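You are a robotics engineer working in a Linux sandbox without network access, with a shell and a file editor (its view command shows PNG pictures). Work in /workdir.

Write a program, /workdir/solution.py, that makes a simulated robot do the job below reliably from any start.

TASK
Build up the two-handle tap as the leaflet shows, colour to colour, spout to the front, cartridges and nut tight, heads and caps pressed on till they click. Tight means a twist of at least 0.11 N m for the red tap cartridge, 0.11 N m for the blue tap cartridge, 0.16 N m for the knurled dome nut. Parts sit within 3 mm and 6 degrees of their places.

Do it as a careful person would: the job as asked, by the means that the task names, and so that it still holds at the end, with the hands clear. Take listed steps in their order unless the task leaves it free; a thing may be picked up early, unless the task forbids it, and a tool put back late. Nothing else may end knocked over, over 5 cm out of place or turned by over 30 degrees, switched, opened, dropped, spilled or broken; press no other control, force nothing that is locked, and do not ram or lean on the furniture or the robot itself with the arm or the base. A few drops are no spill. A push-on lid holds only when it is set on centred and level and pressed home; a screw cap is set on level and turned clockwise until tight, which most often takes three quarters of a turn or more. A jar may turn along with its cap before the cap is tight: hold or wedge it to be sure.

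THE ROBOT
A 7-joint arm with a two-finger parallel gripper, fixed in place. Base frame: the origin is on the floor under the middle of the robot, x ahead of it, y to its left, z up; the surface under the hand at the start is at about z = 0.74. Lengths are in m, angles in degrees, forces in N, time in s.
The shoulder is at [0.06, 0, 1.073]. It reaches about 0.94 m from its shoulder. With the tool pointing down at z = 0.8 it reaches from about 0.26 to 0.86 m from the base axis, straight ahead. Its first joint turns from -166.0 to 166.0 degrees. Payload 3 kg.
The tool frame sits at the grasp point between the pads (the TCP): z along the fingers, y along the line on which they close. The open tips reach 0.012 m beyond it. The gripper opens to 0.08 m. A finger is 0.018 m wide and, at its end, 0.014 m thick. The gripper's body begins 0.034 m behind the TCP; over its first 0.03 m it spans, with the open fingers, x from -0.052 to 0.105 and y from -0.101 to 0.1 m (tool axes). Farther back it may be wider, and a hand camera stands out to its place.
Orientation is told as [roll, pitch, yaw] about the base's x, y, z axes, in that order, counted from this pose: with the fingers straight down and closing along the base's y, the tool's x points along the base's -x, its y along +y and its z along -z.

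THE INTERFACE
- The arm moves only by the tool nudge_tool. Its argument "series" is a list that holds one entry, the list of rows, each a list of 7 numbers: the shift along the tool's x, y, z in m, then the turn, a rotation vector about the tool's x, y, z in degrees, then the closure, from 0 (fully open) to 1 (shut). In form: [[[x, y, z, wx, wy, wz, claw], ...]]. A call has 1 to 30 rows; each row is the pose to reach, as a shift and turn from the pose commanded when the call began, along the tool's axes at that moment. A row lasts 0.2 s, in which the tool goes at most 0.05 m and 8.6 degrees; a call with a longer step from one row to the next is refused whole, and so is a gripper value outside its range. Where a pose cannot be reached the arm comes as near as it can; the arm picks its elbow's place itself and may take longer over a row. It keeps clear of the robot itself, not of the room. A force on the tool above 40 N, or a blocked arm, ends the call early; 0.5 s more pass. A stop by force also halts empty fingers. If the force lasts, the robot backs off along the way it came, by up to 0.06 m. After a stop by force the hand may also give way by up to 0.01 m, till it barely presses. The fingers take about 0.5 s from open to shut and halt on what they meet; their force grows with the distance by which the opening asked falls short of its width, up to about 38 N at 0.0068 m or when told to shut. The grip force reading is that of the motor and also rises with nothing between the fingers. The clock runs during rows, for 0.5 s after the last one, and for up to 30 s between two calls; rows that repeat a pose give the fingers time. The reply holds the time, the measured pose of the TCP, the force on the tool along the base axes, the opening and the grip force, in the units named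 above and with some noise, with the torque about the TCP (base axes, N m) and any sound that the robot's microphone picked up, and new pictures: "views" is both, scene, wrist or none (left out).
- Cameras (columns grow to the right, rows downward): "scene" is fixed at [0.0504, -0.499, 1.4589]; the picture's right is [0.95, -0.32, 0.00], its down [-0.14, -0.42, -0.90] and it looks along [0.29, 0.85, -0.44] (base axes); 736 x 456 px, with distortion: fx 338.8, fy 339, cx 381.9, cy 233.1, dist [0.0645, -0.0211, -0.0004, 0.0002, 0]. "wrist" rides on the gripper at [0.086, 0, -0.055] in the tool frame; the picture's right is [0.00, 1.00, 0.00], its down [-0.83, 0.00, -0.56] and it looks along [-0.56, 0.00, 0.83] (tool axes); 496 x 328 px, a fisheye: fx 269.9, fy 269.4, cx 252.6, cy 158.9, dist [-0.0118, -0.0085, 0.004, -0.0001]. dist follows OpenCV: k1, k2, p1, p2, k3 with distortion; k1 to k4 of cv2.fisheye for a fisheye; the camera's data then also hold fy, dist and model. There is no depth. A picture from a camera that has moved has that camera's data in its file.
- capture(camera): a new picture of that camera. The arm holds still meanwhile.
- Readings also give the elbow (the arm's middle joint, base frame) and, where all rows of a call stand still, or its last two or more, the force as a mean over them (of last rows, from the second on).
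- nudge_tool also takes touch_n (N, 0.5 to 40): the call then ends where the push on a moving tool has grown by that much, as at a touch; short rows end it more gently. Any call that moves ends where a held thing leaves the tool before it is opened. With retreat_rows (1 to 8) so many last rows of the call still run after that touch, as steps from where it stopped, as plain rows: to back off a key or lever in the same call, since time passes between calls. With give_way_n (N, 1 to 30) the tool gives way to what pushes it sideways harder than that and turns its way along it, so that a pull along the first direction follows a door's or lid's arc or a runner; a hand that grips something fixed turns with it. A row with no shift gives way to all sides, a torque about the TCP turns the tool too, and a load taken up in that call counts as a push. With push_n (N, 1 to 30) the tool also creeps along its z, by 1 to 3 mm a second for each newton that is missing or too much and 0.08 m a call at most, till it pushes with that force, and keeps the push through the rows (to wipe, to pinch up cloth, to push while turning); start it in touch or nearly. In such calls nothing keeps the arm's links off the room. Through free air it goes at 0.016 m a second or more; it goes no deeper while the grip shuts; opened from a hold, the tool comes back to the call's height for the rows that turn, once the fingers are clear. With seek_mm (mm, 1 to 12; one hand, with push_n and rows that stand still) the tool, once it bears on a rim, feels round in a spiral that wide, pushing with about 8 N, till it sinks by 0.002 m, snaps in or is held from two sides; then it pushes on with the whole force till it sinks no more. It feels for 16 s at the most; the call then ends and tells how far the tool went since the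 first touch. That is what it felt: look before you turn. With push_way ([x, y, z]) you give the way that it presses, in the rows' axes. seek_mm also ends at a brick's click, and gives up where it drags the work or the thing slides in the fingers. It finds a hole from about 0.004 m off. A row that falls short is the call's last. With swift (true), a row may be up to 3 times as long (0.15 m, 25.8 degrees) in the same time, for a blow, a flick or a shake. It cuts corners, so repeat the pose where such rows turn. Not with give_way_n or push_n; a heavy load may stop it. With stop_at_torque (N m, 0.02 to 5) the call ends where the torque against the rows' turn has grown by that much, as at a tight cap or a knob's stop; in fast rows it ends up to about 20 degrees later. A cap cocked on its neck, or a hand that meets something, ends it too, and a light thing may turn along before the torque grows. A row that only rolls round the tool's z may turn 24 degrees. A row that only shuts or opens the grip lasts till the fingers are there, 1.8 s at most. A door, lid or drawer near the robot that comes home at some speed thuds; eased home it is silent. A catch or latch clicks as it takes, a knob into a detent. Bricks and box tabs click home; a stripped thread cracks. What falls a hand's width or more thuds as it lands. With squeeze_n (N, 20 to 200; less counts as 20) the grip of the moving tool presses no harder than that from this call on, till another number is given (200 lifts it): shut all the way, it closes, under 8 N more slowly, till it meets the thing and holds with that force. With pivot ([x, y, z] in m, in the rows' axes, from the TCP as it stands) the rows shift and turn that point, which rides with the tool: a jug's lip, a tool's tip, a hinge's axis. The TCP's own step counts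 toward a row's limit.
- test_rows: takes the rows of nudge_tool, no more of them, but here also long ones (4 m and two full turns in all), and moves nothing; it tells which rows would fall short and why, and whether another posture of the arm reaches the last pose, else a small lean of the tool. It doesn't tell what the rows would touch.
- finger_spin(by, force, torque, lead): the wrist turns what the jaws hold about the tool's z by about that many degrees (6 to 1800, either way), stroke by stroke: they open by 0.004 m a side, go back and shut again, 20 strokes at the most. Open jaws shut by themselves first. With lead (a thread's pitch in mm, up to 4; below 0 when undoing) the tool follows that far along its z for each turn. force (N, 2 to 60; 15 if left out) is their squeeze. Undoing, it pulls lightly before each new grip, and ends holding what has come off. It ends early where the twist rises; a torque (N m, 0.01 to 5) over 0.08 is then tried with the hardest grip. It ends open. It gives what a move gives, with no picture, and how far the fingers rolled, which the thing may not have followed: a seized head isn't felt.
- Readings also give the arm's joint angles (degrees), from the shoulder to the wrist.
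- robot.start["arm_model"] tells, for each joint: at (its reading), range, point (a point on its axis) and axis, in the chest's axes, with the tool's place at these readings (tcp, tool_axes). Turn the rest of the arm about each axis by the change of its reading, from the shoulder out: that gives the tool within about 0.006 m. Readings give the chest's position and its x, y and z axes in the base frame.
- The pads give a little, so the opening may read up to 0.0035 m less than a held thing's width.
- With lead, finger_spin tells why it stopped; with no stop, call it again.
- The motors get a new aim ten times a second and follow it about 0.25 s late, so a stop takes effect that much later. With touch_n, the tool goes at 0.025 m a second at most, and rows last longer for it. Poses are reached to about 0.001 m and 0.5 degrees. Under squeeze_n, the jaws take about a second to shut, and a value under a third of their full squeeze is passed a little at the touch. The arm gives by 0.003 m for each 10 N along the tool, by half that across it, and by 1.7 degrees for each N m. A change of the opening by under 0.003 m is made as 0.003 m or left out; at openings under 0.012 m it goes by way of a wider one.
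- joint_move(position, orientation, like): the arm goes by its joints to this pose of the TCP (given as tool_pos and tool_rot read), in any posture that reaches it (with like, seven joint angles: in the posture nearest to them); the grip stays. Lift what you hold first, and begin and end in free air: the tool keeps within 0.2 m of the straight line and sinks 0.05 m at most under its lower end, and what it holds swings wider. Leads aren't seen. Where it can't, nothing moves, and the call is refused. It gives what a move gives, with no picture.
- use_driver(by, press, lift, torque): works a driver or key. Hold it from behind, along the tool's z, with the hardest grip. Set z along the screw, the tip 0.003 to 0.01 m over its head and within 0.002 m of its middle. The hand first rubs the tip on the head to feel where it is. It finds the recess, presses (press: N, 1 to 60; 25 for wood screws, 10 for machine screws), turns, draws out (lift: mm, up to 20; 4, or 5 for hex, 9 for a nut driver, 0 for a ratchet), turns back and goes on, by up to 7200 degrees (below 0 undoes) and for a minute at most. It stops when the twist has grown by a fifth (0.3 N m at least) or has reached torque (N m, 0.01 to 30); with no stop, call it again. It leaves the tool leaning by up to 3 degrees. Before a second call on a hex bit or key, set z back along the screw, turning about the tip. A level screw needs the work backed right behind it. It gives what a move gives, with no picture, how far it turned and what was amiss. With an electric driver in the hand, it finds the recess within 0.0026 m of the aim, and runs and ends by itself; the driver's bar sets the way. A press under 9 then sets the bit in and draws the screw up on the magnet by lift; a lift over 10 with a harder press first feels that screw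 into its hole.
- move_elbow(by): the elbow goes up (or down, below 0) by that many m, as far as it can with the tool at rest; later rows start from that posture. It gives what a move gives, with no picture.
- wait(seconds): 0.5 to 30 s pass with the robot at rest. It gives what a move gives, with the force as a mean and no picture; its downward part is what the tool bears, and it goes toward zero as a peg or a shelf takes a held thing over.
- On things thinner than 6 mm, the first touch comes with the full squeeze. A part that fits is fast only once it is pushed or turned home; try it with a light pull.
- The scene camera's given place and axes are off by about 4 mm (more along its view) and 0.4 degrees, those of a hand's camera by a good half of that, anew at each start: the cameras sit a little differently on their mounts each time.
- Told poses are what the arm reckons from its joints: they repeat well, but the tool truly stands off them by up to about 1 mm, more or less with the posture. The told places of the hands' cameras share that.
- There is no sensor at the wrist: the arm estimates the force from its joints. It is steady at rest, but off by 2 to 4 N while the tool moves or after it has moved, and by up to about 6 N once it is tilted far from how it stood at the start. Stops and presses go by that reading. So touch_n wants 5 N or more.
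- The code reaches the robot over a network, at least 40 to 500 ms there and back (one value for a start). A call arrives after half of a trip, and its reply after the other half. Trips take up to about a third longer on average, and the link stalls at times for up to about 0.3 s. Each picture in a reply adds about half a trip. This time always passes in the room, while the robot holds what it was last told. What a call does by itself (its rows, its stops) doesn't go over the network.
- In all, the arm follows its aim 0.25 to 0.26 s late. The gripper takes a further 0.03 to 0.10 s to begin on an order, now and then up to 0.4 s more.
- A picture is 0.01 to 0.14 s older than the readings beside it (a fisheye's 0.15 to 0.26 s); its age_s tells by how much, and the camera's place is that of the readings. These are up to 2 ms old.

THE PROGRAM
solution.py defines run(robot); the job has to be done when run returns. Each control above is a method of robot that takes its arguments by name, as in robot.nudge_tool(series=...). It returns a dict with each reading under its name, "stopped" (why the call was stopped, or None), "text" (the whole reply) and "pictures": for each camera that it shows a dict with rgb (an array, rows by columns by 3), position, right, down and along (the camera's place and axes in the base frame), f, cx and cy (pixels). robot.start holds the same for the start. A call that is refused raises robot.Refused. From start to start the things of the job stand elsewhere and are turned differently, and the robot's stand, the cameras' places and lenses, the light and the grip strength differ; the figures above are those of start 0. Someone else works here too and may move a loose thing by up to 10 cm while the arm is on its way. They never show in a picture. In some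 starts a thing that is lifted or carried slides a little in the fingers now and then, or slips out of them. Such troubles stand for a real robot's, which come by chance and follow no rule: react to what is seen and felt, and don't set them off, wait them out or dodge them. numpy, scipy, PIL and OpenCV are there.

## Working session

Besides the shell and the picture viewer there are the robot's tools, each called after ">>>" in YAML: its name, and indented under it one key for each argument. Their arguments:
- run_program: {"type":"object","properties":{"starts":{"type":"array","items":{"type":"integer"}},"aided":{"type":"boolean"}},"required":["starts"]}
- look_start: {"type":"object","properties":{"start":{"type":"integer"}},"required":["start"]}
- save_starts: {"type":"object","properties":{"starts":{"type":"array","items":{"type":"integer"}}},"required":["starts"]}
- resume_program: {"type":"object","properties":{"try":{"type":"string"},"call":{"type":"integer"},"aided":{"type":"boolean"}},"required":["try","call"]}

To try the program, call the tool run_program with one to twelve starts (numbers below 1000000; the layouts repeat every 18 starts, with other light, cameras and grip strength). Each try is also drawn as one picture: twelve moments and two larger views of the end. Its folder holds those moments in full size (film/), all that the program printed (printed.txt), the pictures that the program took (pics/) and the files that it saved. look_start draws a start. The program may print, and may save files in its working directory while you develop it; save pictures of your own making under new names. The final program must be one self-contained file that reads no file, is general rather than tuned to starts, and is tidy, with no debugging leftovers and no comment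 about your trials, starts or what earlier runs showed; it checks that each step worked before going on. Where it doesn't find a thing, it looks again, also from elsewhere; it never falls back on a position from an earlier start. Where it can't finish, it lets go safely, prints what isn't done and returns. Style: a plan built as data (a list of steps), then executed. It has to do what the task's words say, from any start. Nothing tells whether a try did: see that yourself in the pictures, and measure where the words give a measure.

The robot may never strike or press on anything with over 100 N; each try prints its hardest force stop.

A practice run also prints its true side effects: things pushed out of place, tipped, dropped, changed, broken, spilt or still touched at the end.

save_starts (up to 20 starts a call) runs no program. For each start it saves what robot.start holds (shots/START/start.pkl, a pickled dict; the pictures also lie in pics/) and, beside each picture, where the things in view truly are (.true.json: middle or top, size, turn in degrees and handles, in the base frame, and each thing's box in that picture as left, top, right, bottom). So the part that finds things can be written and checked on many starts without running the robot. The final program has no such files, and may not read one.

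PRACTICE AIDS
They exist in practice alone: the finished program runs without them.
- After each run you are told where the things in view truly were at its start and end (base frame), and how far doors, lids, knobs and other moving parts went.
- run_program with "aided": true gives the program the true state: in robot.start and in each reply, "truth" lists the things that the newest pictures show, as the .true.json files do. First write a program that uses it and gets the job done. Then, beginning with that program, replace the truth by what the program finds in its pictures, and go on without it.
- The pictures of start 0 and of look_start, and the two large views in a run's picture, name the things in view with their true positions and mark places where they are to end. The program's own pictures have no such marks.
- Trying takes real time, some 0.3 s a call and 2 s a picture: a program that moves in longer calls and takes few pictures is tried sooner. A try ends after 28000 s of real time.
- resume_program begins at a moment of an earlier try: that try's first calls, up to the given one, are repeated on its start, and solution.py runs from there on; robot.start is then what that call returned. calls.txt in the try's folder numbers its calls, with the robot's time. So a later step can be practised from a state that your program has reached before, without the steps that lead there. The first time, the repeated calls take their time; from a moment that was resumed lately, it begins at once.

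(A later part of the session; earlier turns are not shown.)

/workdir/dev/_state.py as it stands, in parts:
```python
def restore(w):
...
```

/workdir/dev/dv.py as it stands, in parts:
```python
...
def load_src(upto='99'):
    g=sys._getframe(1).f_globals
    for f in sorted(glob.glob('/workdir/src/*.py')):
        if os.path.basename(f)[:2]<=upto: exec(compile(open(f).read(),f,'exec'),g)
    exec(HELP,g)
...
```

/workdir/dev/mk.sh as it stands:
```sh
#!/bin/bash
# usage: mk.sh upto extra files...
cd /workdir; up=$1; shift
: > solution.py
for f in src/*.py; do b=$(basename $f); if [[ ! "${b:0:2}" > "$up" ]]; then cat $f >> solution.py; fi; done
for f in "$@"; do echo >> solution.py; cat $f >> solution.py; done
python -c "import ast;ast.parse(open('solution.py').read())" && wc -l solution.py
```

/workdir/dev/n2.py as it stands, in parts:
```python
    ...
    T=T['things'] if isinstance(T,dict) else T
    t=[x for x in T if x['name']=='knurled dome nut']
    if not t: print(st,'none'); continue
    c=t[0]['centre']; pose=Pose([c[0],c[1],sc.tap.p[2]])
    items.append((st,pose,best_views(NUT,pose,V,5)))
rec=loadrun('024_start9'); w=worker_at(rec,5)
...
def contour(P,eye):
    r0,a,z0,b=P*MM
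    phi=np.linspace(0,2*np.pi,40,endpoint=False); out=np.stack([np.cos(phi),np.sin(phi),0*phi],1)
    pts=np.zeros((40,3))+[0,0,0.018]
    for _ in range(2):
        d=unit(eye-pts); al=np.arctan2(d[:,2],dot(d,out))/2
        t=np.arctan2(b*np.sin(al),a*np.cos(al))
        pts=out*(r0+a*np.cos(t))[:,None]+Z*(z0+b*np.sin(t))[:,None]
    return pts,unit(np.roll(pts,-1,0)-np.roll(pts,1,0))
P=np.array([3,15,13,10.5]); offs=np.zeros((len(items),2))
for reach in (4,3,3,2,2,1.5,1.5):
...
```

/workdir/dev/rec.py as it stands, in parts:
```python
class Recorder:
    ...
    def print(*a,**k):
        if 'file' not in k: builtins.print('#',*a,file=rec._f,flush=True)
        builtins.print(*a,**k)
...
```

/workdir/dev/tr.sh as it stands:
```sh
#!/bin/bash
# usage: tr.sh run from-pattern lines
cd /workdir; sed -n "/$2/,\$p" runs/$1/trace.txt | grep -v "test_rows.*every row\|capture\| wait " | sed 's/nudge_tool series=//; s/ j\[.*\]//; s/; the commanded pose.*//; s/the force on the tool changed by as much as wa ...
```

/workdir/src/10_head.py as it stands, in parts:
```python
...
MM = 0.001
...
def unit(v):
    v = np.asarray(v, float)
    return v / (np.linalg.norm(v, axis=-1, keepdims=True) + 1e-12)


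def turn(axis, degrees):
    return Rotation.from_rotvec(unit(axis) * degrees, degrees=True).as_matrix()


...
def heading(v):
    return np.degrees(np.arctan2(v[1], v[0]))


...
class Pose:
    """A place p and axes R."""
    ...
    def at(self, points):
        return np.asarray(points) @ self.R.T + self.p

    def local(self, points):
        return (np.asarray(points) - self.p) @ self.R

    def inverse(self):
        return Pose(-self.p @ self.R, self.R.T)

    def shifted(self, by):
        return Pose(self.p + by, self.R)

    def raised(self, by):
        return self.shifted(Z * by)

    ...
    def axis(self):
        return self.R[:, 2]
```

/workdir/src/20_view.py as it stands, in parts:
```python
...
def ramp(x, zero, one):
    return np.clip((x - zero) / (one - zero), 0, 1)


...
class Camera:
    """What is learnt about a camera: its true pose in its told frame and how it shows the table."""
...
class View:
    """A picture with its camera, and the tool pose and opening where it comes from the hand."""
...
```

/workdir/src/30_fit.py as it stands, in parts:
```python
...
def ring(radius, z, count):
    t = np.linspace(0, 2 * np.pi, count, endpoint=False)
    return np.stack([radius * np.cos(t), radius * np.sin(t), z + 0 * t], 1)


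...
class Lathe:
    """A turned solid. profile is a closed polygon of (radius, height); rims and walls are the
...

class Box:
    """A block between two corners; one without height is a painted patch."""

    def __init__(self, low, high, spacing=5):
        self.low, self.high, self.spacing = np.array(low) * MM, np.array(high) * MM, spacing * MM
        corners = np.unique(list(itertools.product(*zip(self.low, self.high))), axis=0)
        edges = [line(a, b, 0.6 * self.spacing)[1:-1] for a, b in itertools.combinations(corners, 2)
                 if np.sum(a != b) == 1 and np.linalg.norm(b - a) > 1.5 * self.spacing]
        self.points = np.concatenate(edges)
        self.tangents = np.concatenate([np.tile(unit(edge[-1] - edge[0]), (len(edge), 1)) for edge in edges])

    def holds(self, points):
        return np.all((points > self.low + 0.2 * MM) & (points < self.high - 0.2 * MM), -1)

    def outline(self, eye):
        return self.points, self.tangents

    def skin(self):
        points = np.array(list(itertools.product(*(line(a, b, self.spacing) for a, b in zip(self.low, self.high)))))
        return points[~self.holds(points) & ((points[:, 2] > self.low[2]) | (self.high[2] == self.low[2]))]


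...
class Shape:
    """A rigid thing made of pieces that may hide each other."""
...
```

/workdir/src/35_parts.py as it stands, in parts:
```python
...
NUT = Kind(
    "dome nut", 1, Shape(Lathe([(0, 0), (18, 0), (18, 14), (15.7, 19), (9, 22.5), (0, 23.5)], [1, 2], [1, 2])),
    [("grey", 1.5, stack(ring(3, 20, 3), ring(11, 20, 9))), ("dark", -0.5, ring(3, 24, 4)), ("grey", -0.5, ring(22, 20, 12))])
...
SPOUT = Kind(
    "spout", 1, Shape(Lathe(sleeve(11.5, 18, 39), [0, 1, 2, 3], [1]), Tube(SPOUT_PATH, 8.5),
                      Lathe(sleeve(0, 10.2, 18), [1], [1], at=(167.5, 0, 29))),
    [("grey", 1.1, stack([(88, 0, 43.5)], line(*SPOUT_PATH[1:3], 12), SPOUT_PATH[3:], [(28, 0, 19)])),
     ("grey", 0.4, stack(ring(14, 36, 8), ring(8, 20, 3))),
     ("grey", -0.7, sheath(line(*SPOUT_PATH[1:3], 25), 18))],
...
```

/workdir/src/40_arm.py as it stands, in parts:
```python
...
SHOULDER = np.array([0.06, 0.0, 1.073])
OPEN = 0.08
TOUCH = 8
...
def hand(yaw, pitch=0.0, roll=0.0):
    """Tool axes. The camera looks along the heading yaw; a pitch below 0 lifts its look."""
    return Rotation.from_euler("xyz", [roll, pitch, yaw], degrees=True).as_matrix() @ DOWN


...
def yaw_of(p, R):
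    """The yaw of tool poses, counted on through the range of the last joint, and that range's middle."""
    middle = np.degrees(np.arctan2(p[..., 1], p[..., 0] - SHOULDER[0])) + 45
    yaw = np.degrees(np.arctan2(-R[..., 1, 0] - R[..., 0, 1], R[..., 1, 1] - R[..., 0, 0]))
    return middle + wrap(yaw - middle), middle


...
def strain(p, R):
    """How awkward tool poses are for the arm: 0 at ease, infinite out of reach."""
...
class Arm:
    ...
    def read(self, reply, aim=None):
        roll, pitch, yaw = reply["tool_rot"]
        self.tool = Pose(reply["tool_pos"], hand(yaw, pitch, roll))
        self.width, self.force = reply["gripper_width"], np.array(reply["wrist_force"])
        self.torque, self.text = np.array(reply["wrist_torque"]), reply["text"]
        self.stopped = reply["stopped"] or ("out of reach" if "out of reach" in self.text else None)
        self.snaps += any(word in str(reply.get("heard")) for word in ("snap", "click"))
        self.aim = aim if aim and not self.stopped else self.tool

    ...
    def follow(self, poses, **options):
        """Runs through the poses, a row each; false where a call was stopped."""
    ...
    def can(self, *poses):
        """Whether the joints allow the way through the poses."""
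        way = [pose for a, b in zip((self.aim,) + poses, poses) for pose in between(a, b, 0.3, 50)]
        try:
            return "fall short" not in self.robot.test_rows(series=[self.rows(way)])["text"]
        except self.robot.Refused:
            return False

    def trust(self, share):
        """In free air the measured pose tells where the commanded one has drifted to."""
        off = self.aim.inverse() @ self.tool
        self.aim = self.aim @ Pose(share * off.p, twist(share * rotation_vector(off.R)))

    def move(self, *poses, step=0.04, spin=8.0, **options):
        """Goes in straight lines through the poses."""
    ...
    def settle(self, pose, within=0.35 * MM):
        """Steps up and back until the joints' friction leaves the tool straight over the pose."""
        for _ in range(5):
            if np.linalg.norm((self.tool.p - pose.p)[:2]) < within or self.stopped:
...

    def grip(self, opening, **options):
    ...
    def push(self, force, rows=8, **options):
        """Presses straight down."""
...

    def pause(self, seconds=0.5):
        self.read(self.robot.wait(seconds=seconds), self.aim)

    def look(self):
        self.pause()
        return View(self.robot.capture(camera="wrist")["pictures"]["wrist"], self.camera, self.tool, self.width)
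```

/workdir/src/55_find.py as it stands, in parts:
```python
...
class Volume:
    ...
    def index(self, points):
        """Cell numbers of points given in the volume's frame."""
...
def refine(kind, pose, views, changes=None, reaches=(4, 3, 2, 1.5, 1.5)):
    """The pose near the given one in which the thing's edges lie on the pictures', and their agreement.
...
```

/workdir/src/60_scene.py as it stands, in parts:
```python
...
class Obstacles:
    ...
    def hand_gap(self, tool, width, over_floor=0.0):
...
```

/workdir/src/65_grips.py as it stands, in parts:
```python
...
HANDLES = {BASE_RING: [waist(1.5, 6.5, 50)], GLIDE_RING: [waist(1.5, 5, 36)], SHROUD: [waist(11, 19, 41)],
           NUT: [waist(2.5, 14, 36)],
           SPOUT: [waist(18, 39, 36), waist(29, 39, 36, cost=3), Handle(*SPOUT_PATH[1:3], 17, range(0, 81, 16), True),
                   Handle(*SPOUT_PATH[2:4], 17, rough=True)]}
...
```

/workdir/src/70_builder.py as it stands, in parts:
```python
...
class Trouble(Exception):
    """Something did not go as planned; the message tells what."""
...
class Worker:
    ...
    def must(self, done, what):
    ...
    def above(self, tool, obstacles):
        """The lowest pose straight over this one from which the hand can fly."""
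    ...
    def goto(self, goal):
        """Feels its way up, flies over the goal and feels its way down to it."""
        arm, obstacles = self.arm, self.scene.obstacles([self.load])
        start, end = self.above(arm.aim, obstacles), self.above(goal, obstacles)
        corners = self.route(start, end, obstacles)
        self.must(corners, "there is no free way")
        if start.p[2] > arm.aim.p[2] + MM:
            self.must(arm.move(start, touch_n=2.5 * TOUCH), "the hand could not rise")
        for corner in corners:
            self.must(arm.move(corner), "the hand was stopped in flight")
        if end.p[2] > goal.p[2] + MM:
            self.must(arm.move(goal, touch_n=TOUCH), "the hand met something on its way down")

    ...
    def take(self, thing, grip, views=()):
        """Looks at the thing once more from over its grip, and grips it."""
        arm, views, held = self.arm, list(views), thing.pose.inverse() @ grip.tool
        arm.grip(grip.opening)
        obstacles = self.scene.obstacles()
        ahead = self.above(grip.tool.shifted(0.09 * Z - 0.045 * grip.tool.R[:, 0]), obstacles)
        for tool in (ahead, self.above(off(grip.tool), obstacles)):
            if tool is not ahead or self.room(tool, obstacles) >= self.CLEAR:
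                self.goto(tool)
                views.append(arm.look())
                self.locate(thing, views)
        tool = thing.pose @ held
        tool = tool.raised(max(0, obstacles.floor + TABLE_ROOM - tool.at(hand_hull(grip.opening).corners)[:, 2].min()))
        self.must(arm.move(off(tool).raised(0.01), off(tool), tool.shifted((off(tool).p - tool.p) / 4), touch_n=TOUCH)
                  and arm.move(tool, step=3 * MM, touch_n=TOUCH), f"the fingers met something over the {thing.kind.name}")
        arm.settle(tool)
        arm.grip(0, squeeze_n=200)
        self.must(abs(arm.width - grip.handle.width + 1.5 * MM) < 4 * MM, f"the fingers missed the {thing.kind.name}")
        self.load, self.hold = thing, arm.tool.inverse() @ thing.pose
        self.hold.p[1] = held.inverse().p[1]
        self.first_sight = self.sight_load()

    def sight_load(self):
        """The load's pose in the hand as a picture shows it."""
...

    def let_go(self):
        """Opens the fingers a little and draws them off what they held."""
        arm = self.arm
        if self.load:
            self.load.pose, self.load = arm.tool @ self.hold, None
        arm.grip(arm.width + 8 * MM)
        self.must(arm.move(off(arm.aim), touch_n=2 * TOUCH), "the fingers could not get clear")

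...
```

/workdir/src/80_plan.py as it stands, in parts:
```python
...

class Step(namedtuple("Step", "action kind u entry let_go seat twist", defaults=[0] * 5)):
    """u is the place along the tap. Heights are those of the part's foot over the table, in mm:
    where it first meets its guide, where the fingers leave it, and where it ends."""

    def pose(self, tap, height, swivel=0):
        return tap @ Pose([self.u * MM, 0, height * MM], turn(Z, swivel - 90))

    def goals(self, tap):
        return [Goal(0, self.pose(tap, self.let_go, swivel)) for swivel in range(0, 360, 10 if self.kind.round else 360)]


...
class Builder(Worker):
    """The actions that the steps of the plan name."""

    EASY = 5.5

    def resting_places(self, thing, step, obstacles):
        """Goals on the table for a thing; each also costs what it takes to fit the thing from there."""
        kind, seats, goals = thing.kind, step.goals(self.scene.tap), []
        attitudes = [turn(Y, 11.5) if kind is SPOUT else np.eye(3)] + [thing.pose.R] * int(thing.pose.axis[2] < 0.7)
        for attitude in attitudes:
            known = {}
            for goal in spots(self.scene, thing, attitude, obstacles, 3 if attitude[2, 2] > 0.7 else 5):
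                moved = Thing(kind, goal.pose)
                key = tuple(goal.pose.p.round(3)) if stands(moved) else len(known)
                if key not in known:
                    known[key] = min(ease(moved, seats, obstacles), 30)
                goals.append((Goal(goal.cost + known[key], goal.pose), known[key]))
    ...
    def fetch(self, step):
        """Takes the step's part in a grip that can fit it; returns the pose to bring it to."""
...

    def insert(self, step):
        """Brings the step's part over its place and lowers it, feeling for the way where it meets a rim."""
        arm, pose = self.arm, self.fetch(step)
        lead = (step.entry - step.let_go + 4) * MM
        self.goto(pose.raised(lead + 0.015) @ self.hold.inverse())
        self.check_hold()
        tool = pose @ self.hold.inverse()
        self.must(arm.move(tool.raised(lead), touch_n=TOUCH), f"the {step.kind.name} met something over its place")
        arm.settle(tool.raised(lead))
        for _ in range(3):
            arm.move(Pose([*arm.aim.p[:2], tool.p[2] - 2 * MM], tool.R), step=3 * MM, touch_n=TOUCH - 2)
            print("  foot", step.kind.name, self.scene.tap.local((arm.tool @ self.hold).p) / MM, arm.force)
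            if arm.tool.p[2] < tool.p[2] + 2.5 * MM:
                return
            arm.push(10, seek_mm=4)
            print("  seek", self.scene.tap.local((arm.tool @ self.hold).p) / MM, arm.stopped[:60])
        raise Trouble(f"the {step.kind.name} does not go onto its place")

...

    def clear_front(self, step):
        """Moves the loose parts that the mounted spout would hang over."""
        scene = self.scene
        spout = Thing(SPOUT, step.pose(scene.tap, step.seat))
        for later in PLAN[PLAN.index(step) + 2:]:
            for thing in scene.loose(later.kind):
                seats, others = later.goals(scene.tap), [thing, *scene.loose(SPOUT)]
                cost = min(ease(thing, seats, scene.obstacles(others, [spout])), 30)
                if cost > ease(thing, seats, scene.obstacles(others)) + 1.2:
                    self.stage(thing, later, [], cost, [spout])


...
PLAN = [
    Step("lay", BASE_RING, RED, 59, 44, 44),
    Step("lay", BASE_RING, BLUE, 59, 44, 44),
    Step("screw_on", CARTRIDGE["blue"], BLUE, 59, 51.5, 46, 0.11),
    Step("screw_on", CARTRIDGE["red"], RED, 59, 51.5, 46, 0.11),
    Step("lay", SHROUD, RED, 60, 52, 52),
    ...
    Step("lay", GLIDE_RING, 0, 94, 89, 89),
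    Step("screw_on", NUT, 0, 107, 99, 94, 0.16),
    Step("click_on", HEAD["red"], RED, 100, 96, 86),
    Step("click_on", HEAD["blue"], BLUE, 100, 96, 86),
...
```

View /workdir/dev/m.png

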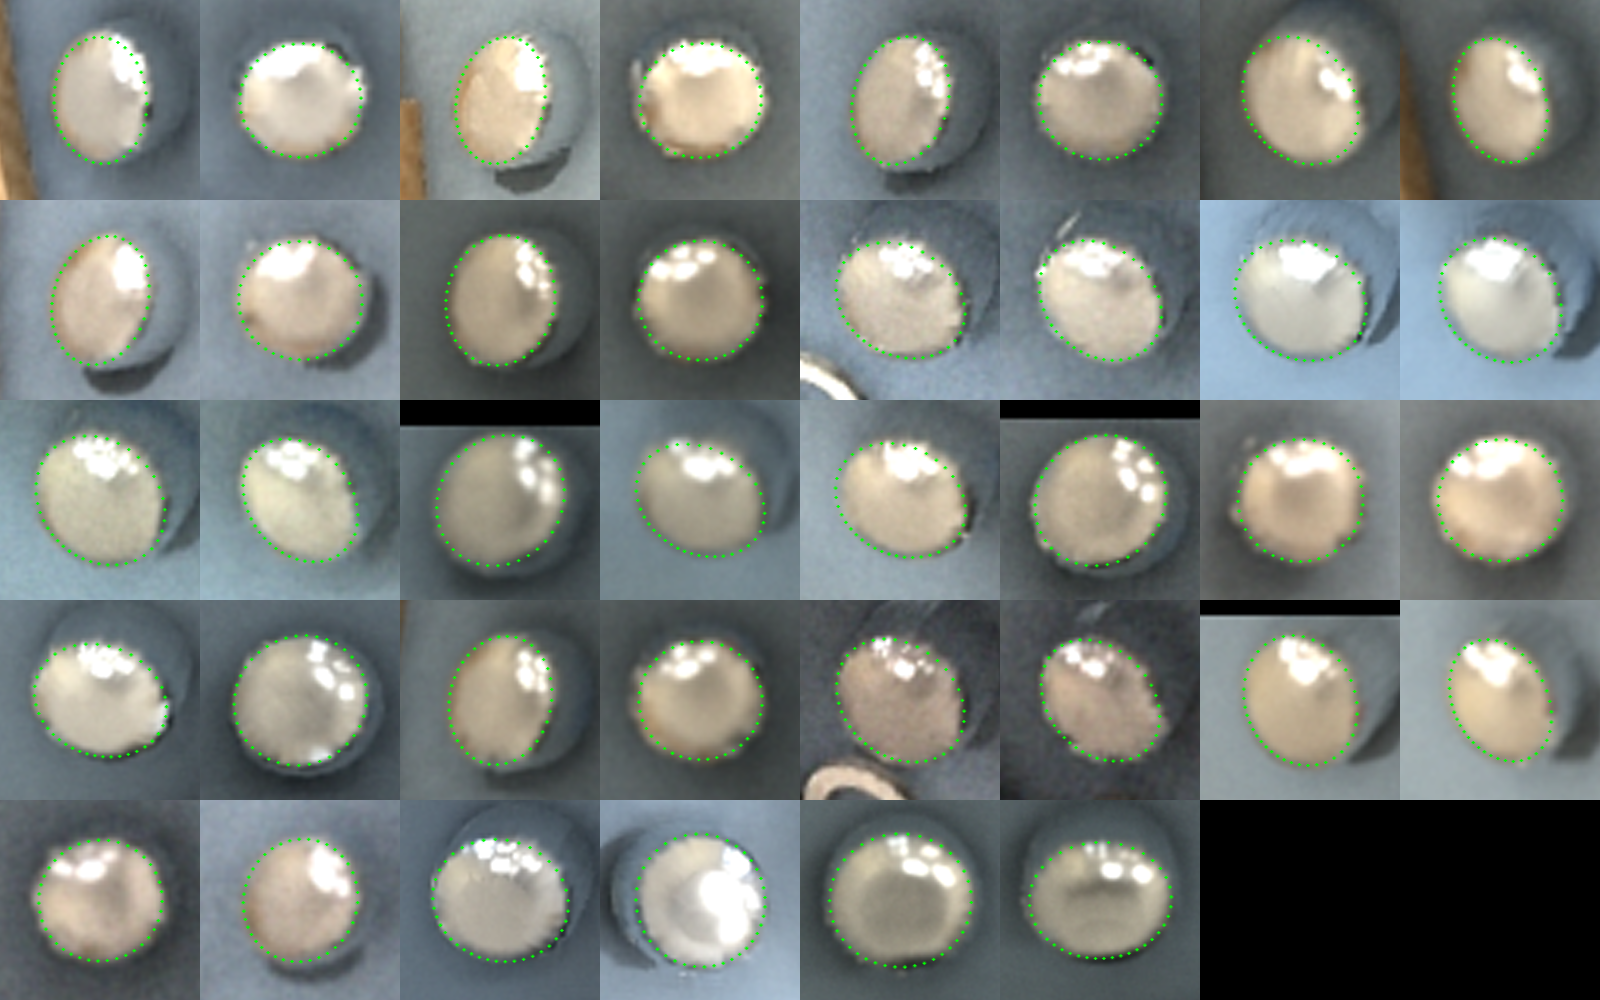

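```bash
cd /workdir; sed -e "s/t=\[x for x in T if x\['name'\]=='knurled dome nut'\]/t=[x for x in T if x['name']==sys.argv[1]]/" -e "s/best_views(NUT,/best_views(SHROUD,/" -e "/^rec=loadrun/d" -e "/^items.append((99/d" -e "/^pickle.dump/d" -e "s/\[3,15,13,10.5\]/eval(sys.argv[2])/g" -e "s/+\[0,0,0.018\]/+[0,0,0.027]/" dev/n2.py > dev/n3.py
OMP_NUM_THREADS=1 python dev/n3.py "valve shroud" "[9,11,18,14]"; cp dev/m.png dev/a.png; OMP_NUM_THREADS=1 python dev/n3.py "red tap head" "[18,4,24,4]"; python - <<'E'
import cv2,numpy as np
a=cv2.imread('/workdir/dev/a.png')[:600];b=cv2.imread('/workdir/dev/m.png')[:600]
cv2.imwrite('/workdir/dev/m.png',np.vstack([a,b]))
E
```

```text
[ 6.17 13.2  17.6  13.32] 1.3219826730003177 0.1597495249297114
[ 5.76 13.11 17.15 12.3 ] 1.0005788274325218 0.2373957484616518
[ 4.87 13.73 16.83 12.06] 0.9294482816271614 0.26199302559337
[ 5.42 12.95 16.67 11.36] 0.8151981753380384 0.29987710640201665
[ 5.43 12.74 16.66 10.87] 0.8065241049611893 0.30318626432684004
[ 5.73 12.29 16.68 10.35] 0.759352347855941 0.31782848065044766
[ 5.89 12.02 16.7   9.98] 0.7535389942917582 0.3196863416180636
[[ 0.18  0.37 -0.13 -0.73  1.58  0.06  0.76  0.02  0.47  0.02  2.35 -0.06  1.06  0.34  0.97 -0.93 -0.6  -0.43]
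 [-0.35 -0.3   1.56 -0.89 -0.2   0.12  0.01  0.08  0.78  0.06  0.25  0.06 -0.79  0.44  0.07  0.23 -0.48 -0.26]]
[20.47  3.85 15.41 12.24] 0.9182176748492127 0.2814665017297929
[16.35  8.06 25.07  4.3 ] 1.2556291169405824 0.17998170905335037
[19.62  4.61 20.5   7.49] 1.5395082460983762 0.12625618670682978
[13.32 10.52 23.33  7.25] 1.04752823256159 0.22905705933376677
[20.14  4.23 18.79  9.64] 0.9828809390908707 0.25065121653720007
[15.64  7.87 25.45  4.2 ] 1.0750100004987462 0.2170210232358634
[19.56  4.38 21.16  7.78] 1.0898170022294373 0.20169350090711047
[[-0.37  0.41 -0.24 -0.09 -0.27 -0.18 -0.16  0.42  0.76  1.46 -0.24  0.56  0.11  0.16  0.15 -0.23  0.38  0.4 ]
 [-0.24  0.14  0.34 -1.73 -0.36 -0.75 -0.16  0.52 -0.08 -1.53 -0.13  0.28 -0.64 -0.2   0.36 -0.2  -0.16  0.22]]
```

View /workdir/dev/m.png

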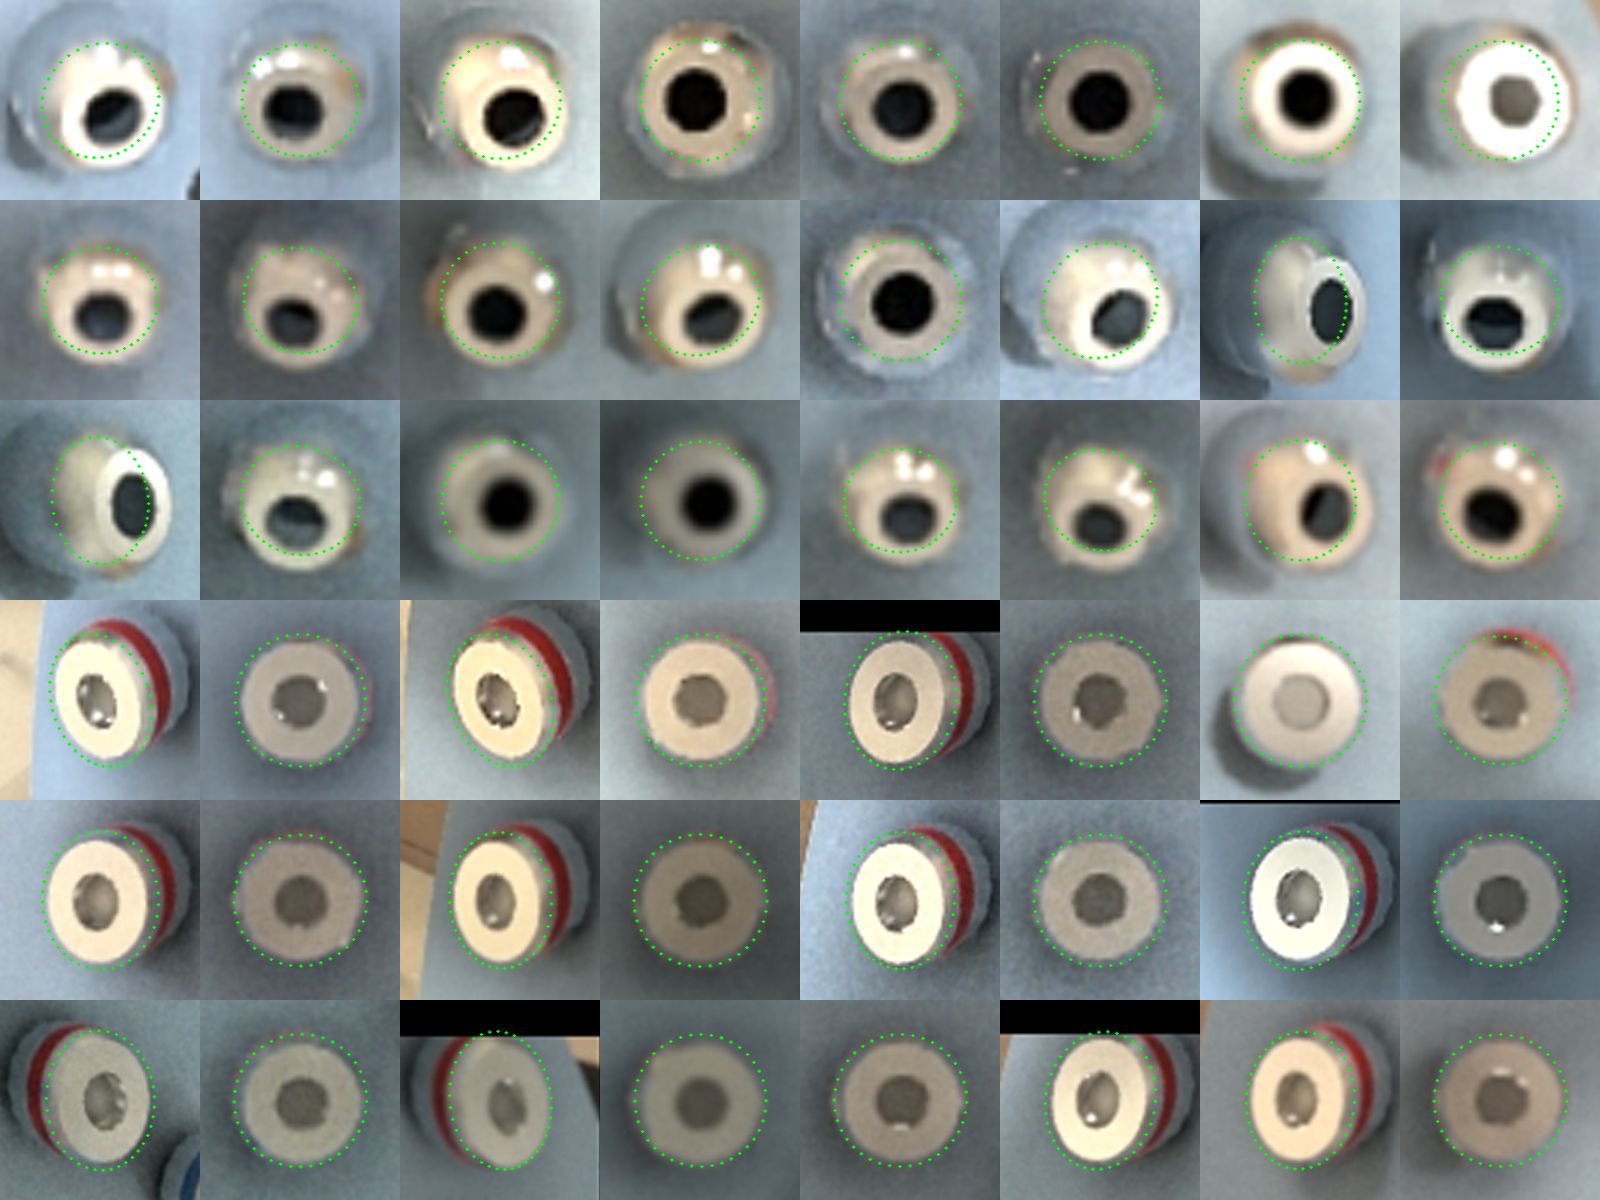

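```bash
cd /workdir; python - <<'E'
p='src/30_fit.py'; s=open(p).read()
s=s.replace('''class Box:
    """A block between''','''class Dome(Lathe):
    """A chrome dome on a drum. Its side mirrors the table, so its one clear edge is the mirrored horizon."""

    def __init__(self, radius, drum, rise):
        t = np.linspace(0, np.pi / 2, 5)
        super().__init__([(0, 0), (radius, 0), *zip(radius * np.cos(t), drum + rise * np.sin(t))], [], [])
        self.drum, self.rise = drum * MM, rise * MM

    def outline(self, eye):
        out, points = ring(1, 0, 48), self.drum * Z
        for _ in range(2):
            sight = unit(eye - points)
            slope = np.arctan2(sight[..., 2], np.sum(sight * out, -1))[:, None] / 2
            t = np.arctan2(self.rise * np.sin(slope), 0.84 * self.radius * np.cos(slope))
            points = out * self.radius * (0.13 + 0.84 * np.cos(t)) + Z * (self.drum + self.rise * np.sin(t))
        return points, unit(np.roll(points, -1, 0) - np.roll(points, 1, 0))

    def holds(self, points):
        return super().holds(points + 2 * MM * Z)


class Box:
    """A block between''')
open(p,'w').write(s)
p='src/35_parts.py'; s=open(p).read()
s=s.replace('''Shape(Lathe([(0, 0), (18, 0), (18, 14), (15.7, 19), (9, 22.5), (0, 23.5)], [1, 2], [1, 2])),''','''Shape(Dome(18, 15.5, 7.5)),''')
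open(p,'w').write(s)
p='src/40_arm.py'; s=open(p).read()
s=s.replace('''    def pause(self, seconds=0.5):
        self.read(self.robot.wait(seconds=seconds), self.aim)

    def look(self):
        self.pause()
        return View(self.robot.capture(camera="wrist")["pictures"]["wrist"], self.camera, self.tool, self.width)''','''    def look(self):
        self.follow([self.aim], views="wrist")
        return View(self.pictures["wrist"], self.camera, self.tool, self.width)''')
s=s.replace('''        self.torque, self.text = np.array(reply["wrist_torque"]), reply["text"]
''','''        self.torque, self.text, self.pictures = np.array(reply["wrist_torque"]), reply["text"], reply.get("pictures")
''')
open(p,'w').write(s)
E
cat > dev/n4.py <<'E'
from dv import *
load_src()
out=[]
for st,p,V in pickle.load(open('/tmp/nut.pkl','rb')):
    V=[View(pic,Camera(Pose(*m),tint),Pose(*tool),w) for pic,m,tint,tool,w in V]
    for d in ([3,0,0],[-2,3,0],[0,-3,0]):
        q,f=refine(NUT,Pose(p+np.array(d)*MM),V[:4]); out.append([*(q.p-p)[:2]*1e3,f])
print(np.array(out).reshape(-1,9))
E
OMP_NUM_THREADS=1 python dev/n4.py; grep -n "snap\|heard" runs/01[0-3]_start9/*.txt | head -5 | cut -c1-300
```

```text
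[[ 1.06 -0.33  0.72  1.02 -0.3   0.72  1.03 -0.4   0.72]
 [ 0.68  0.34  0.73  0.61  0.37  0.72  0.65  0.33  0.72]
 [ 0.53 -0.07  0.71  0.51 -0.06  0.71  0.51 -0.08  0.71]
 [ 0.49 -1.49  0.6   0.41 -1.43  0.6   0.46 -1.52  0.6 ]
 [ 1.2  -0.71  0.66  1.16 -0.67  0.66  1.18 -0.73  0.66]
 [ 0.06  0.21  0.7   0.04  0.23  0.7   0.06  0.19  0.7 ]
 [ 0.33 -0.56  0.7   0.22 -0.56  0.7   0.26 -0.63  0.7 ]
 [-0.16  1.19  0.64 -0.19  1.27  0.64 -0.19  1.15  0.64]
 [ 0.81  0.42  0.66  0.77  0.45  0.66  0.79  0.42  0.66]
 [ 0.88 -1.99  0.58  0.84 -1.97  0.58  0.85 -2.04  0.58]
 [-0.32 -0.27  0.67 -0.37 -0.25  0.67 -0.35 -0.29  0.67]
 [ 0.71 -0.03  0.63  0.62  0.03  0.63  0.69 -0.05  0.63]
 [-0.51 -0.91  0.68 -0.54 -0.9   0.68 -0.52 -0.93  0.68]
 [ 0.68  0.06  0.66  0.61  0.09  0.65  0.64  0.03  0.65]
 [ 1.08 -0.43  0.7   0.98 -0.33  0.7   1.06 -0.45  0.7 ]
 [ 0.29 -0.4   0.62  0.24 -0.38  0.62  0.28 -0.42  0.62]
 [ 0.05 -0.13  0.66  0.02 -0.11  0.66  0.03 -0.15  0.66]
 [ 0.75 -0.26  0.62  0.61 -0.14  0.62  0.56 -0.57  0.64]
 [ 1.08 -0.94  0.5   1.04 -0.89  0.5   1.05 -0.93  0.5 ]]
runs/013_start9/printed.txt:44:[push 20] t699.0 p[0.4912, 0.574, 0.8436] r[-0.3, 0.3, 179.4] F[-6.9, -5.5, 19.7] T[-0.1, -0.27, 0.01] w0.0429 g29.2 mean force: [-5.39, -3.46, 17.29] | heard: snap | stops so far: 2, the hardest at 51 N
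```

```bash
cd /workdir; cp -r src old/src_b; python - <<'E'
p='src/70_builder.py'; s=open(p).read()
a=s.index('        self.first_sight = self.sight_load()'); b=s.index('    def let_go(self):')
s=s[:a]+'\n'+s[b:]
s=s.replace('''        for corner in corners:
            self.must(arm.move(corner), "the hand was stopped in flight")
''','''        self.must(arm.move(*corners), "the hand was stopped in flight")
''')
open(p,'w').write(s)
p='src/80_plan.py'; s=open(p).read()
a=s.index('    def insert(self, step):'); b=s.index('    def clear_front(self, step):')
s=s[:a]+'''    def insert(self, step, force=10):
        """Brings the step's part over its place and lowers it, feeling for the way where it meets a rim."""
        arm, tool = self.arm, self.fetch(step) @ self.hold.inverse()
        lead = (step.entry - step.let_go) * MM
        self.goto(tool.raised(lead + 0.016))
        if arm.move(tool.raised(lead + 4 * MM), touch_n=TOUCH):
            arm.settle(tool.raised(lead + 4 * MM))
        guided = False
        for spiral in (4, 7, 10, 0):
            arm.move(Pose([*arm.aim.p[:2], tool.p[2] - 2 * MM], tool.R), step=3 * MM, touch_n=TOUCH - 2)
            self.must(arm.width > 0.008, f"the {step.kind.name} slipped out")
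            if arm.tool.p[2] < tool.p[2] + min(lead - 3 * MM, 6 * MM if guided else 2.5 * MM):
                return
            self.must(spiral, f"the {step.kind.name} does not go onto its place")
            arm.push(force, seek_mm=spiral)
            guided = "two sides" in arm.text or "snap" in arm.text
            if guided and lead < 6 * MM:
                return

    def mount(self, step, force=10):
        """The step's part, which is put on its place unless it is there already."""
        if step not in self.fitted:
            self.insert(step, force)
            thing = self.fitted[step] = self.load
            self.arm.move(self.arm.aim.raised(0.3 * MM))
            self.let_go()
            thing.pose, thing.loose = step.pose(self.scene.tap, step.seat), False
        return self.fitted[step]

    def confirm(self, thing):
        """Checks in a picture that the thing sits where it should."""
        self.goto(self.above(self.arm.aim, self.scene.obstacles()))
        changes = np.diag([MM, MM, 2 * MM, 0.01, 0.01, 0.05])[:3 if thing.kind.round else 6]
        pose, fits = refine(thing.kind, thing.pose, [self.arm.look()], changes)

    def stance(self, thing, height, opening, arcs=(0,)):
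        """A pose of the hand on the axis of a thing on the tap, and the arc that it can turn clockwise from there."""
        obstacles, point = self.scene.obstacles([thing]), thing.pose.at(height * Z)
        out, options = heading(point - SHOULDER), []
        for arc, pitch, middle in itertools.product(arcs, range(0, -25, -4), range(-30, 91, 15)):
            tools = [Pose(point, hand(out + middle + arc / 2 - yaw, pitch)) for yaw in range(0, arc + 1, 10)]
            options.append((max(strain(tool.p, tool.R) for tool in tools) - arc / 100 + 2 * (pitch < 0), arc, tools))
        for cost, arc, tools in sorted(options, key=lambda option: option[0]):
            if cost < np.inf and all(obstacles.hand_gap(tool, opening) > 0 for tool in tools) and self.arm.can(*tools[::3]):
                return tools[0], arc
        raise Trouble(f"the {thing.kind.name} can't be reached on the tap")

    def come_down(self, tool, opening):
        """Rises, sets the jaws and goes to a pose."""
        self.goto(self.above(self.arm.aim, self.scene.obstacles()))
        self.arm.grip(opening, squeeze_n=20)
        self.goto(tool)

    def press_top(self, thing, force=0):
        """Presses on the thing with the shut fingertips and makes sure that it is down on its seat."""
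        arm, top = self.arm, thing.kind.ends[1, 2]
        tool, _ = self.stance(thing, top + 0.012, 0.0)
        tool = tool.shifted(-0.012 * (tool.axis + Z))
        self.come_down(tool.raised(0.016), 0.0)
        arm.move(tool.raised(-3 * MM), step=3 * MM, touch_n=TOUCH - 2)
        if force:
            arm.push(force)
        proud = arm.tool.p[2] - tool.p[2] + 0.3 * MM * arm.force[2]
        print("  proud", thing.kind.name, proud / MM, arm.force, arm.snaps)
        self.must(arm.move(tool.raised(0.02), step=0.01), "the hand could not rise")
        self.must(abs(proud) < 3 * MM, f"the {thing.kind.name} is not on its seat")

    def lay(self, step):
        self.confirm(self.mount(step))

    def click_on(self, step):
        self.press_top(self.mount(step, 25), 28)

    def screw_on(self, step):
        """Turns the part, stroke by stroke, until it has borne well over its twist three times."""
        arm, thing, handle = self.arm, self.mount(step), HANDLES[step.kind][0]
        opening, travel = handle.width + 8 * MM, (step.let_go - step.seat) * MM
        tool, arc = self.stance(thing, handle.points[0, 2] + 13 * MM, opening, (120, 60))
        angles = np.linspace(0, arc, 1 + int(np.ceil(arc / (20 if tool.axis[2] < -0.9999 else 7.5))))
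        self.come_down(tool.raised(travel), opening)
        arm.settle(tool.raised(travel))
        turned, stops = 0, []
        while sum(stops[-4:]) < 3:
            self.must(turned < 360 * step.turns + 900, f"the {step.kind.name} does not get tight")
            stroke = [tool.raised(travel * ramp(turned + angle, 360 * step.turns, 0)).turned(turn(Z, -angle)) for angle in angles]
            arm.opening = 0
            stops.append(not arm.follow(stroke, squeeze_n=26, stop_at_torque=step.twist + 0.17))
            self.must(abs(arm.width - handle.width) < 4 * MM, f"the {step.kind.name} is not between the fingers")
            angle = yaw_of(tool.p, tool.R)[0] - yaw_of(arm.tool.p, arm.tool.R)[0]
            print("  stroke", round(angle), arm.width, arm.torque[2], arm.force, (arm.stopped or "")[:40])
            turned += angle
            arm.opening = opening
            self.must(arm.follow([arm.aim, *stroke[:1 + int(angle / angles[1] - 0.01)][::-1]]), "the hand could not turn back")
            arm.trust(0.4)
        self.press_top(thing)

    def square_spout(self, step):
        """Swivels the spout to the front by pinching its tube at the place where it belongs."""
        arm, tap = self.arm, self.scene.tap
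        point = step.pose(tap, step.seat).at(np.array([142, 0, 71]) * MM)
        tool = min((Pose(point, hand(heading(tap.R[:, 1]) + yaw)) for yaw in (0, 180)), key=lambda t: strain(t.p, t.R))
        self.come_down(tool, OPEN)
        arm.settle(tool)
        arm.grip(0, squeeze_n=20)
        self.must(abs(arm.width - 0.016) < 4 * MM, "the spout is not between the fingers")
        self.let_go()

'''+s[b:]
s=s.replace('''    EASY = 5.5
''','''    EASY = 5.5

    def __init__(self, robot):
        super().__init__(robot)
        self.fitted = {}
''')
s=s.replace('"action kind u entry let_go seat twist", defaults=[0] * 5','"action kind u entry let_go seat twist turns", defaults=[0] * 6')
s=s.replace('59, 51.5, 46, 0.11)','59, 51, 46, 0.11, 3)').replace('''107, 99, 94, 0.16),''','''107, 105, 94.5, 0.16, 6),
    Step("square_spout", SPOUT, 0, seat=49),''').replace('100, 96, 86','100, 97, 86')
s=s.replace("for later in PLAN[PLAN.index(step) + 2:]:","for later in (s for s in PLAN[PLAN.index(step):] if s.kind is not SPOUT):")
open(p,'w').write(s)
E
cat >> dev/hook.py <<'E'
def _truth(w,*names):
    tr=w.arm.robot._last.get('truth') or []
    tr=tr["things"] if isinstance(tr,dict) else tr
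    for t in tr:
        if any(n in t["name"] for n in names): print("  TRUE",t["name"],w.scene.tap.local(np.array(t["centre"]))*1e3,"foot",round((t["foot_top_z"][0]-0.74)*1e3,1),"yaw",t["yaw"],"tilt",t["tilt"])
E
python dev/state.py 024_start9 207
cat > dev/t1.py <<'E'
def run(robot):
    b=restore(Builder(robot)); arm=b.arm; arm.opening=0.046
    nut=b.load; b.load=None; nut.loose=False; nut.pose=PLAN[10].pose(b.scene.tap,94.5)
    _truth(b,'nut','spout')
    for step in PLAN[11:]:
        getattr(b, step.action)(step)
        _truth(b,'nut','spout',step.kind.name.split()[-1])
E
dev/mk.sh 99 dev/hook.py dev/_state.py dev/t1.py dev/rec.py
```

```text
state from /check_hold 201 []
1779 solution.py
```

>>> resume_program:
  try: "026_start9"
  call: 791
  aided: true

```text
start 9: the program crashed; ended at 1339 s after 39 calls; force stops 0; side effects: none; picture: runs/028_start9/film.png
truly, at the start (base frame, m): base ring middle [0.115, 0.661, 0.744], turned 121.0 degrees; valve shroud middle [0.104, 0.4, 0.756], turned -104.0 degrees; base ring middle [0.075, 0.508, 0.744], turned -149.0 degrees; valve shroud middle [0.192, 0.478, 0.756], turned -11.0 degrees; glide ring middle [0.414, 0.439, 0.742], turned 171.0 degrees; glide ring middle [0.516, 0.404, 0.742], turned 10.0 degrees; swivel spout middle [0.666, 0.502, 0.794], turned -10.0 degrees; red tap cartridge middle [0.215, 0.571, 0.77], turned 2.0 degrees; red tap head middle [0.356, 0.363, 0.754], turned 15.0 degrees; red index cap middle [0.298, 0.468, 0.747], turned 130.0 degrees; blue tap cartridge middle [0.155, 0.569, 0.77], turned 2.0 degrees; blue tap head middle [0.279, 0.392, 0.754], turned 11.0 degrees; blue index cap middle [0.352, 0.458, 0.747], turned -14.0 degrees; knurled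 dome nut middle [0.48, 0.464, 0.752], turned -96.0 degrees
truly, at the end (base frame, m): base ring middle [0.311, 0.574, 0.788], turned -179.0 degrees; valve shroud middle [0.49, 0.575, 0.808], turned 166.0 degrees; base ring middle [0.491, 0.575, 0.788], turned 80.0 degrees; valve shroud middle [0.311, 0.575, 0.808], turned 9.0 degrees; glide ring middle [0.4, 0.576, 0.832], turned 179.0 degrees; glide ring middle [0.4, 0.575, 0.787], turned 18.0 degrees; swivel spout middle [0.4, 0.495, 0.828], turned 0.0 degrees; red tap head middle [0.31, 0.575, 0.84], turned -5.0 degrees; red index cap middle [0.298, 0.468, 0.747], turned 130.0 degrees; blue tap cartridge middle [0.49, 0.575, 0.813], turned -25.0 degrees; blue tap head middle [0.279, 0.392, 0.754], turned 11.0 degrees; blue index cap middle [0.48, 0.435, 0.747], turned -24.0 degrees; knurled dome nut middle [0.4, 0.575, 0.846], turned -79.0 degrees; valve block middle [0.185, 0.57, 0.748], turned 2.0 degrees; tap leaflet middle [0.393, 0.737, 0.873], turned -1.0 degrees; vent tube middle [-0.007, 0.542, 0.784], turned 0.0 degrees
  TRUE swivel spout [ -8.92 -78.96  88.41] foot 45.0 yaw -6.0 tilt 1
  TRUE knurled dome nut [ -1.08   1.06 106.41] foot 95.0 yaw -79.0 tilt 0
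  TRUE swivel spout [ -0.92 -78.94  88.41] foot 45.0 yaw 0.0 tilt 1
  TRUE knurled dome nut [ -1.08   1.06 106.41] foot 95.0 yaw -79.0 tilt 0
  TRUE spout rest [266.06 -68.4   23.41] foot 0.0 yaw -10.0 tilt 0
  proud red head 9.061948020855745 [ -4.5 -11.4  28.5] 1
Traceback (most recent call last):
  File "solution.py", line 1778, in run
    try: _run(rec)
         ~~~~^^^^^
  File "solution.py", line 1743, in run
    getattr(b, step.action)(step)
    ~~~~~~~~~~~~~~~~~~~~~~~^^^^^^
  File "solution.py", line 1697, in g
    out=f(self,*a,**k)
  File "solution.py", line 1598, in click_on
    self.press_top(self.mount(step, 25), 28)
    ~~~~~~~~~~~~~~^^^^^^^^^^^^^^^^^^^^^^^^^^
  File "solution.py", line 1592, in press_top
    self.must(abs(proud) < 3 * MM, f"the {thing.kind.name} is not on its seat")
    ~~~~~~~~~^^^^^^^^^^^^^^^^^^^^^^^^^^^^^^^^^^^^^^^^^^^^^^^^^^^^^^^^^^^^^^^^^^
  File "solution.py", line 1296, in must
    raise Trouble(f"{what} ({self.arm.stopped})" if self.arm.stopped else what)
<run_path>.Trouble: the red head is not on its seat
```

```bash
cd /workdir; sed -i 's/ + 0.3 \* MM \* arm.force\[2\]//' src/80_plan.py; dev/tr.sh 028_start9 "click_on" 60 | tail -22; dev/mk.sh 99 dev/hook.py dev/_state.py dev/t1.py dev/rec.py
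```

```text
  refine red head n1 fit 0.38 d[0.81 0.24 0.  ] turn 0.0
18 2rows claw0.33 t1305.6 p[0.1007, 0.4145, 0.8232] r[-0.1, 0.0, 164.3] F[-0.4, 1.7, 2.9] Tz-0.15 w0.0538 
19 1rows claw0.33 views=wrist t1306.6 p[0.1011, 0.415, 0.8232] r[-0.1, 0.0, 164.3] F[-0.5, 1.4, 2.6] Tz-0.14 w0.0538 pic 1
  refine red head n2 fit 0.44 d[-0.06 -0.15  0.  ] turn 0.0
20 5rows claw0.33 touch_n=8 t1310.4 p[0.1018, 0.4149, 0.7642] r[-0.1, 0.0, 164.4] F[-1.5, 0.5, 0.9] Tz-0.05 w0.0538 
21 2rows claw0.33 touch_n=8 t1311.6 p[0.1016, 0.4144, 0.758] r[-0.1, 0.0, 164.3] F[-1.4, 0.9, 1.7] Tz0.05 w0.0538 
22 1rows claw1.00 squeeze_n=200 t1313.4 p[0.1016, 0.4144, 0.7582] r[-0.2, 0.0, 164.3] F[-1.6, 0.9, 1.8] Tz0.03 w0.0433
24 2rows claw1.00 touch_n=20.0 t1317.5 p[0.1016, 0.4143, 0.8293] r[-0.2, 0.0, 164.3] F[-0.5, -0.6, 0.3] Tz-0.09 w0.0433 
25 11rows claw1.00 t1320.6 p[0.3104, 0.5753, 0.8737] r[-0.2, 0.1, 94.2] F[-2.4, 0.7, 1.1] Tz-0.09 w0.0433 
26 1rows claw1.00 touch_n=8 t1321.9 p[0.3113, 0.5738, 0.8622] r[-0.3, 0.1, 94.3] F[-1.8, 1.0, 1.0] Tz-0.04 w0.0433 
27 3rows claw1.00 touch_n=6 t1323.3 p[0.311, 0.5743, 0.8544] r[-0.2, 0.0, 94.3] F[-2.4, 0.0, 4.9] Tz0.07 w0.0433 
28 1rows claw1.00 t1324.5 p[0.311, 0.5743, 0.8544] r[-0.2, 0.0, 94.3] F[-2.2, 0.2, 4.4] Tz0.07 w0.0433 
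# >> let_go [52s]
29 1rows claw0.36 t1325.8 p[0.3108, 0.5741, 0.8533] r[-0.2, 0.0, 94.3] F[-1.5, 1.5, 1.7] Tz-0.03 w0.0515
30 1rows claw0.36 touch_n=16 t1327.7 p[0.3117, 0.5743, 0.8789] r[-0.2, 0.1, 94.3] F[-1.7, 1.1, 2.2] Tz-0.14 w0.0515 
33 1rows claw0.36 t1329.5 p[0.3112, 0.5744, 0.8788] r[-0.2, 0.0, 94.3] F[-1.5, 1.2, 2.2] Tz-0.11 w0.0515
34 1rows claw1.00 squeeze_n=20 t1332.1 p[0.3112, 0.5744, 0.8788] r[-0.2, 0.0, 94.3] F[-1.5, 1.2, 2.2] Tz-0.11 w0.0
36 1rows claw1.00 t1333.6 p[0.3111, 0.5742, 0.8811] r[0.0, -0.4, 96.4] F[-1.3, 1.2, 1.9] Tz-0.09 w0.0 
37 7rows claw1.00 touch_n=6 t1335.4 p[0.3111, 0.5745, 0.8748] r[0.1, -0.3, 96.3] F[-1.1, -0.5, 1.8] Tz-0.09 w0.0 stopped in row 5: touch
38 8rows claw1.00 push_n=28 push_way=[0.005235963831419579, -0.0017453044413689106, 0.9999847691815924] t1337.9 p[0.3112, 0.5742, 0.8661] r[0.0, 0.2, 96.3] F[-4.5, -11.4, 28.5] Tz-0.13 w0.0 | heard: snap
#   proud red head 9.061948020855745 [ -4.5 -11.4  28.5] 1
39 2rows claw1.00 t1339.1 p[0.3105, 0.5733, 0.8729] r[0.0, -0.2, 96.3] F[-1.2, 0.0, 1.9] Tz-0.12 w0.0 
1779 solution.py
```

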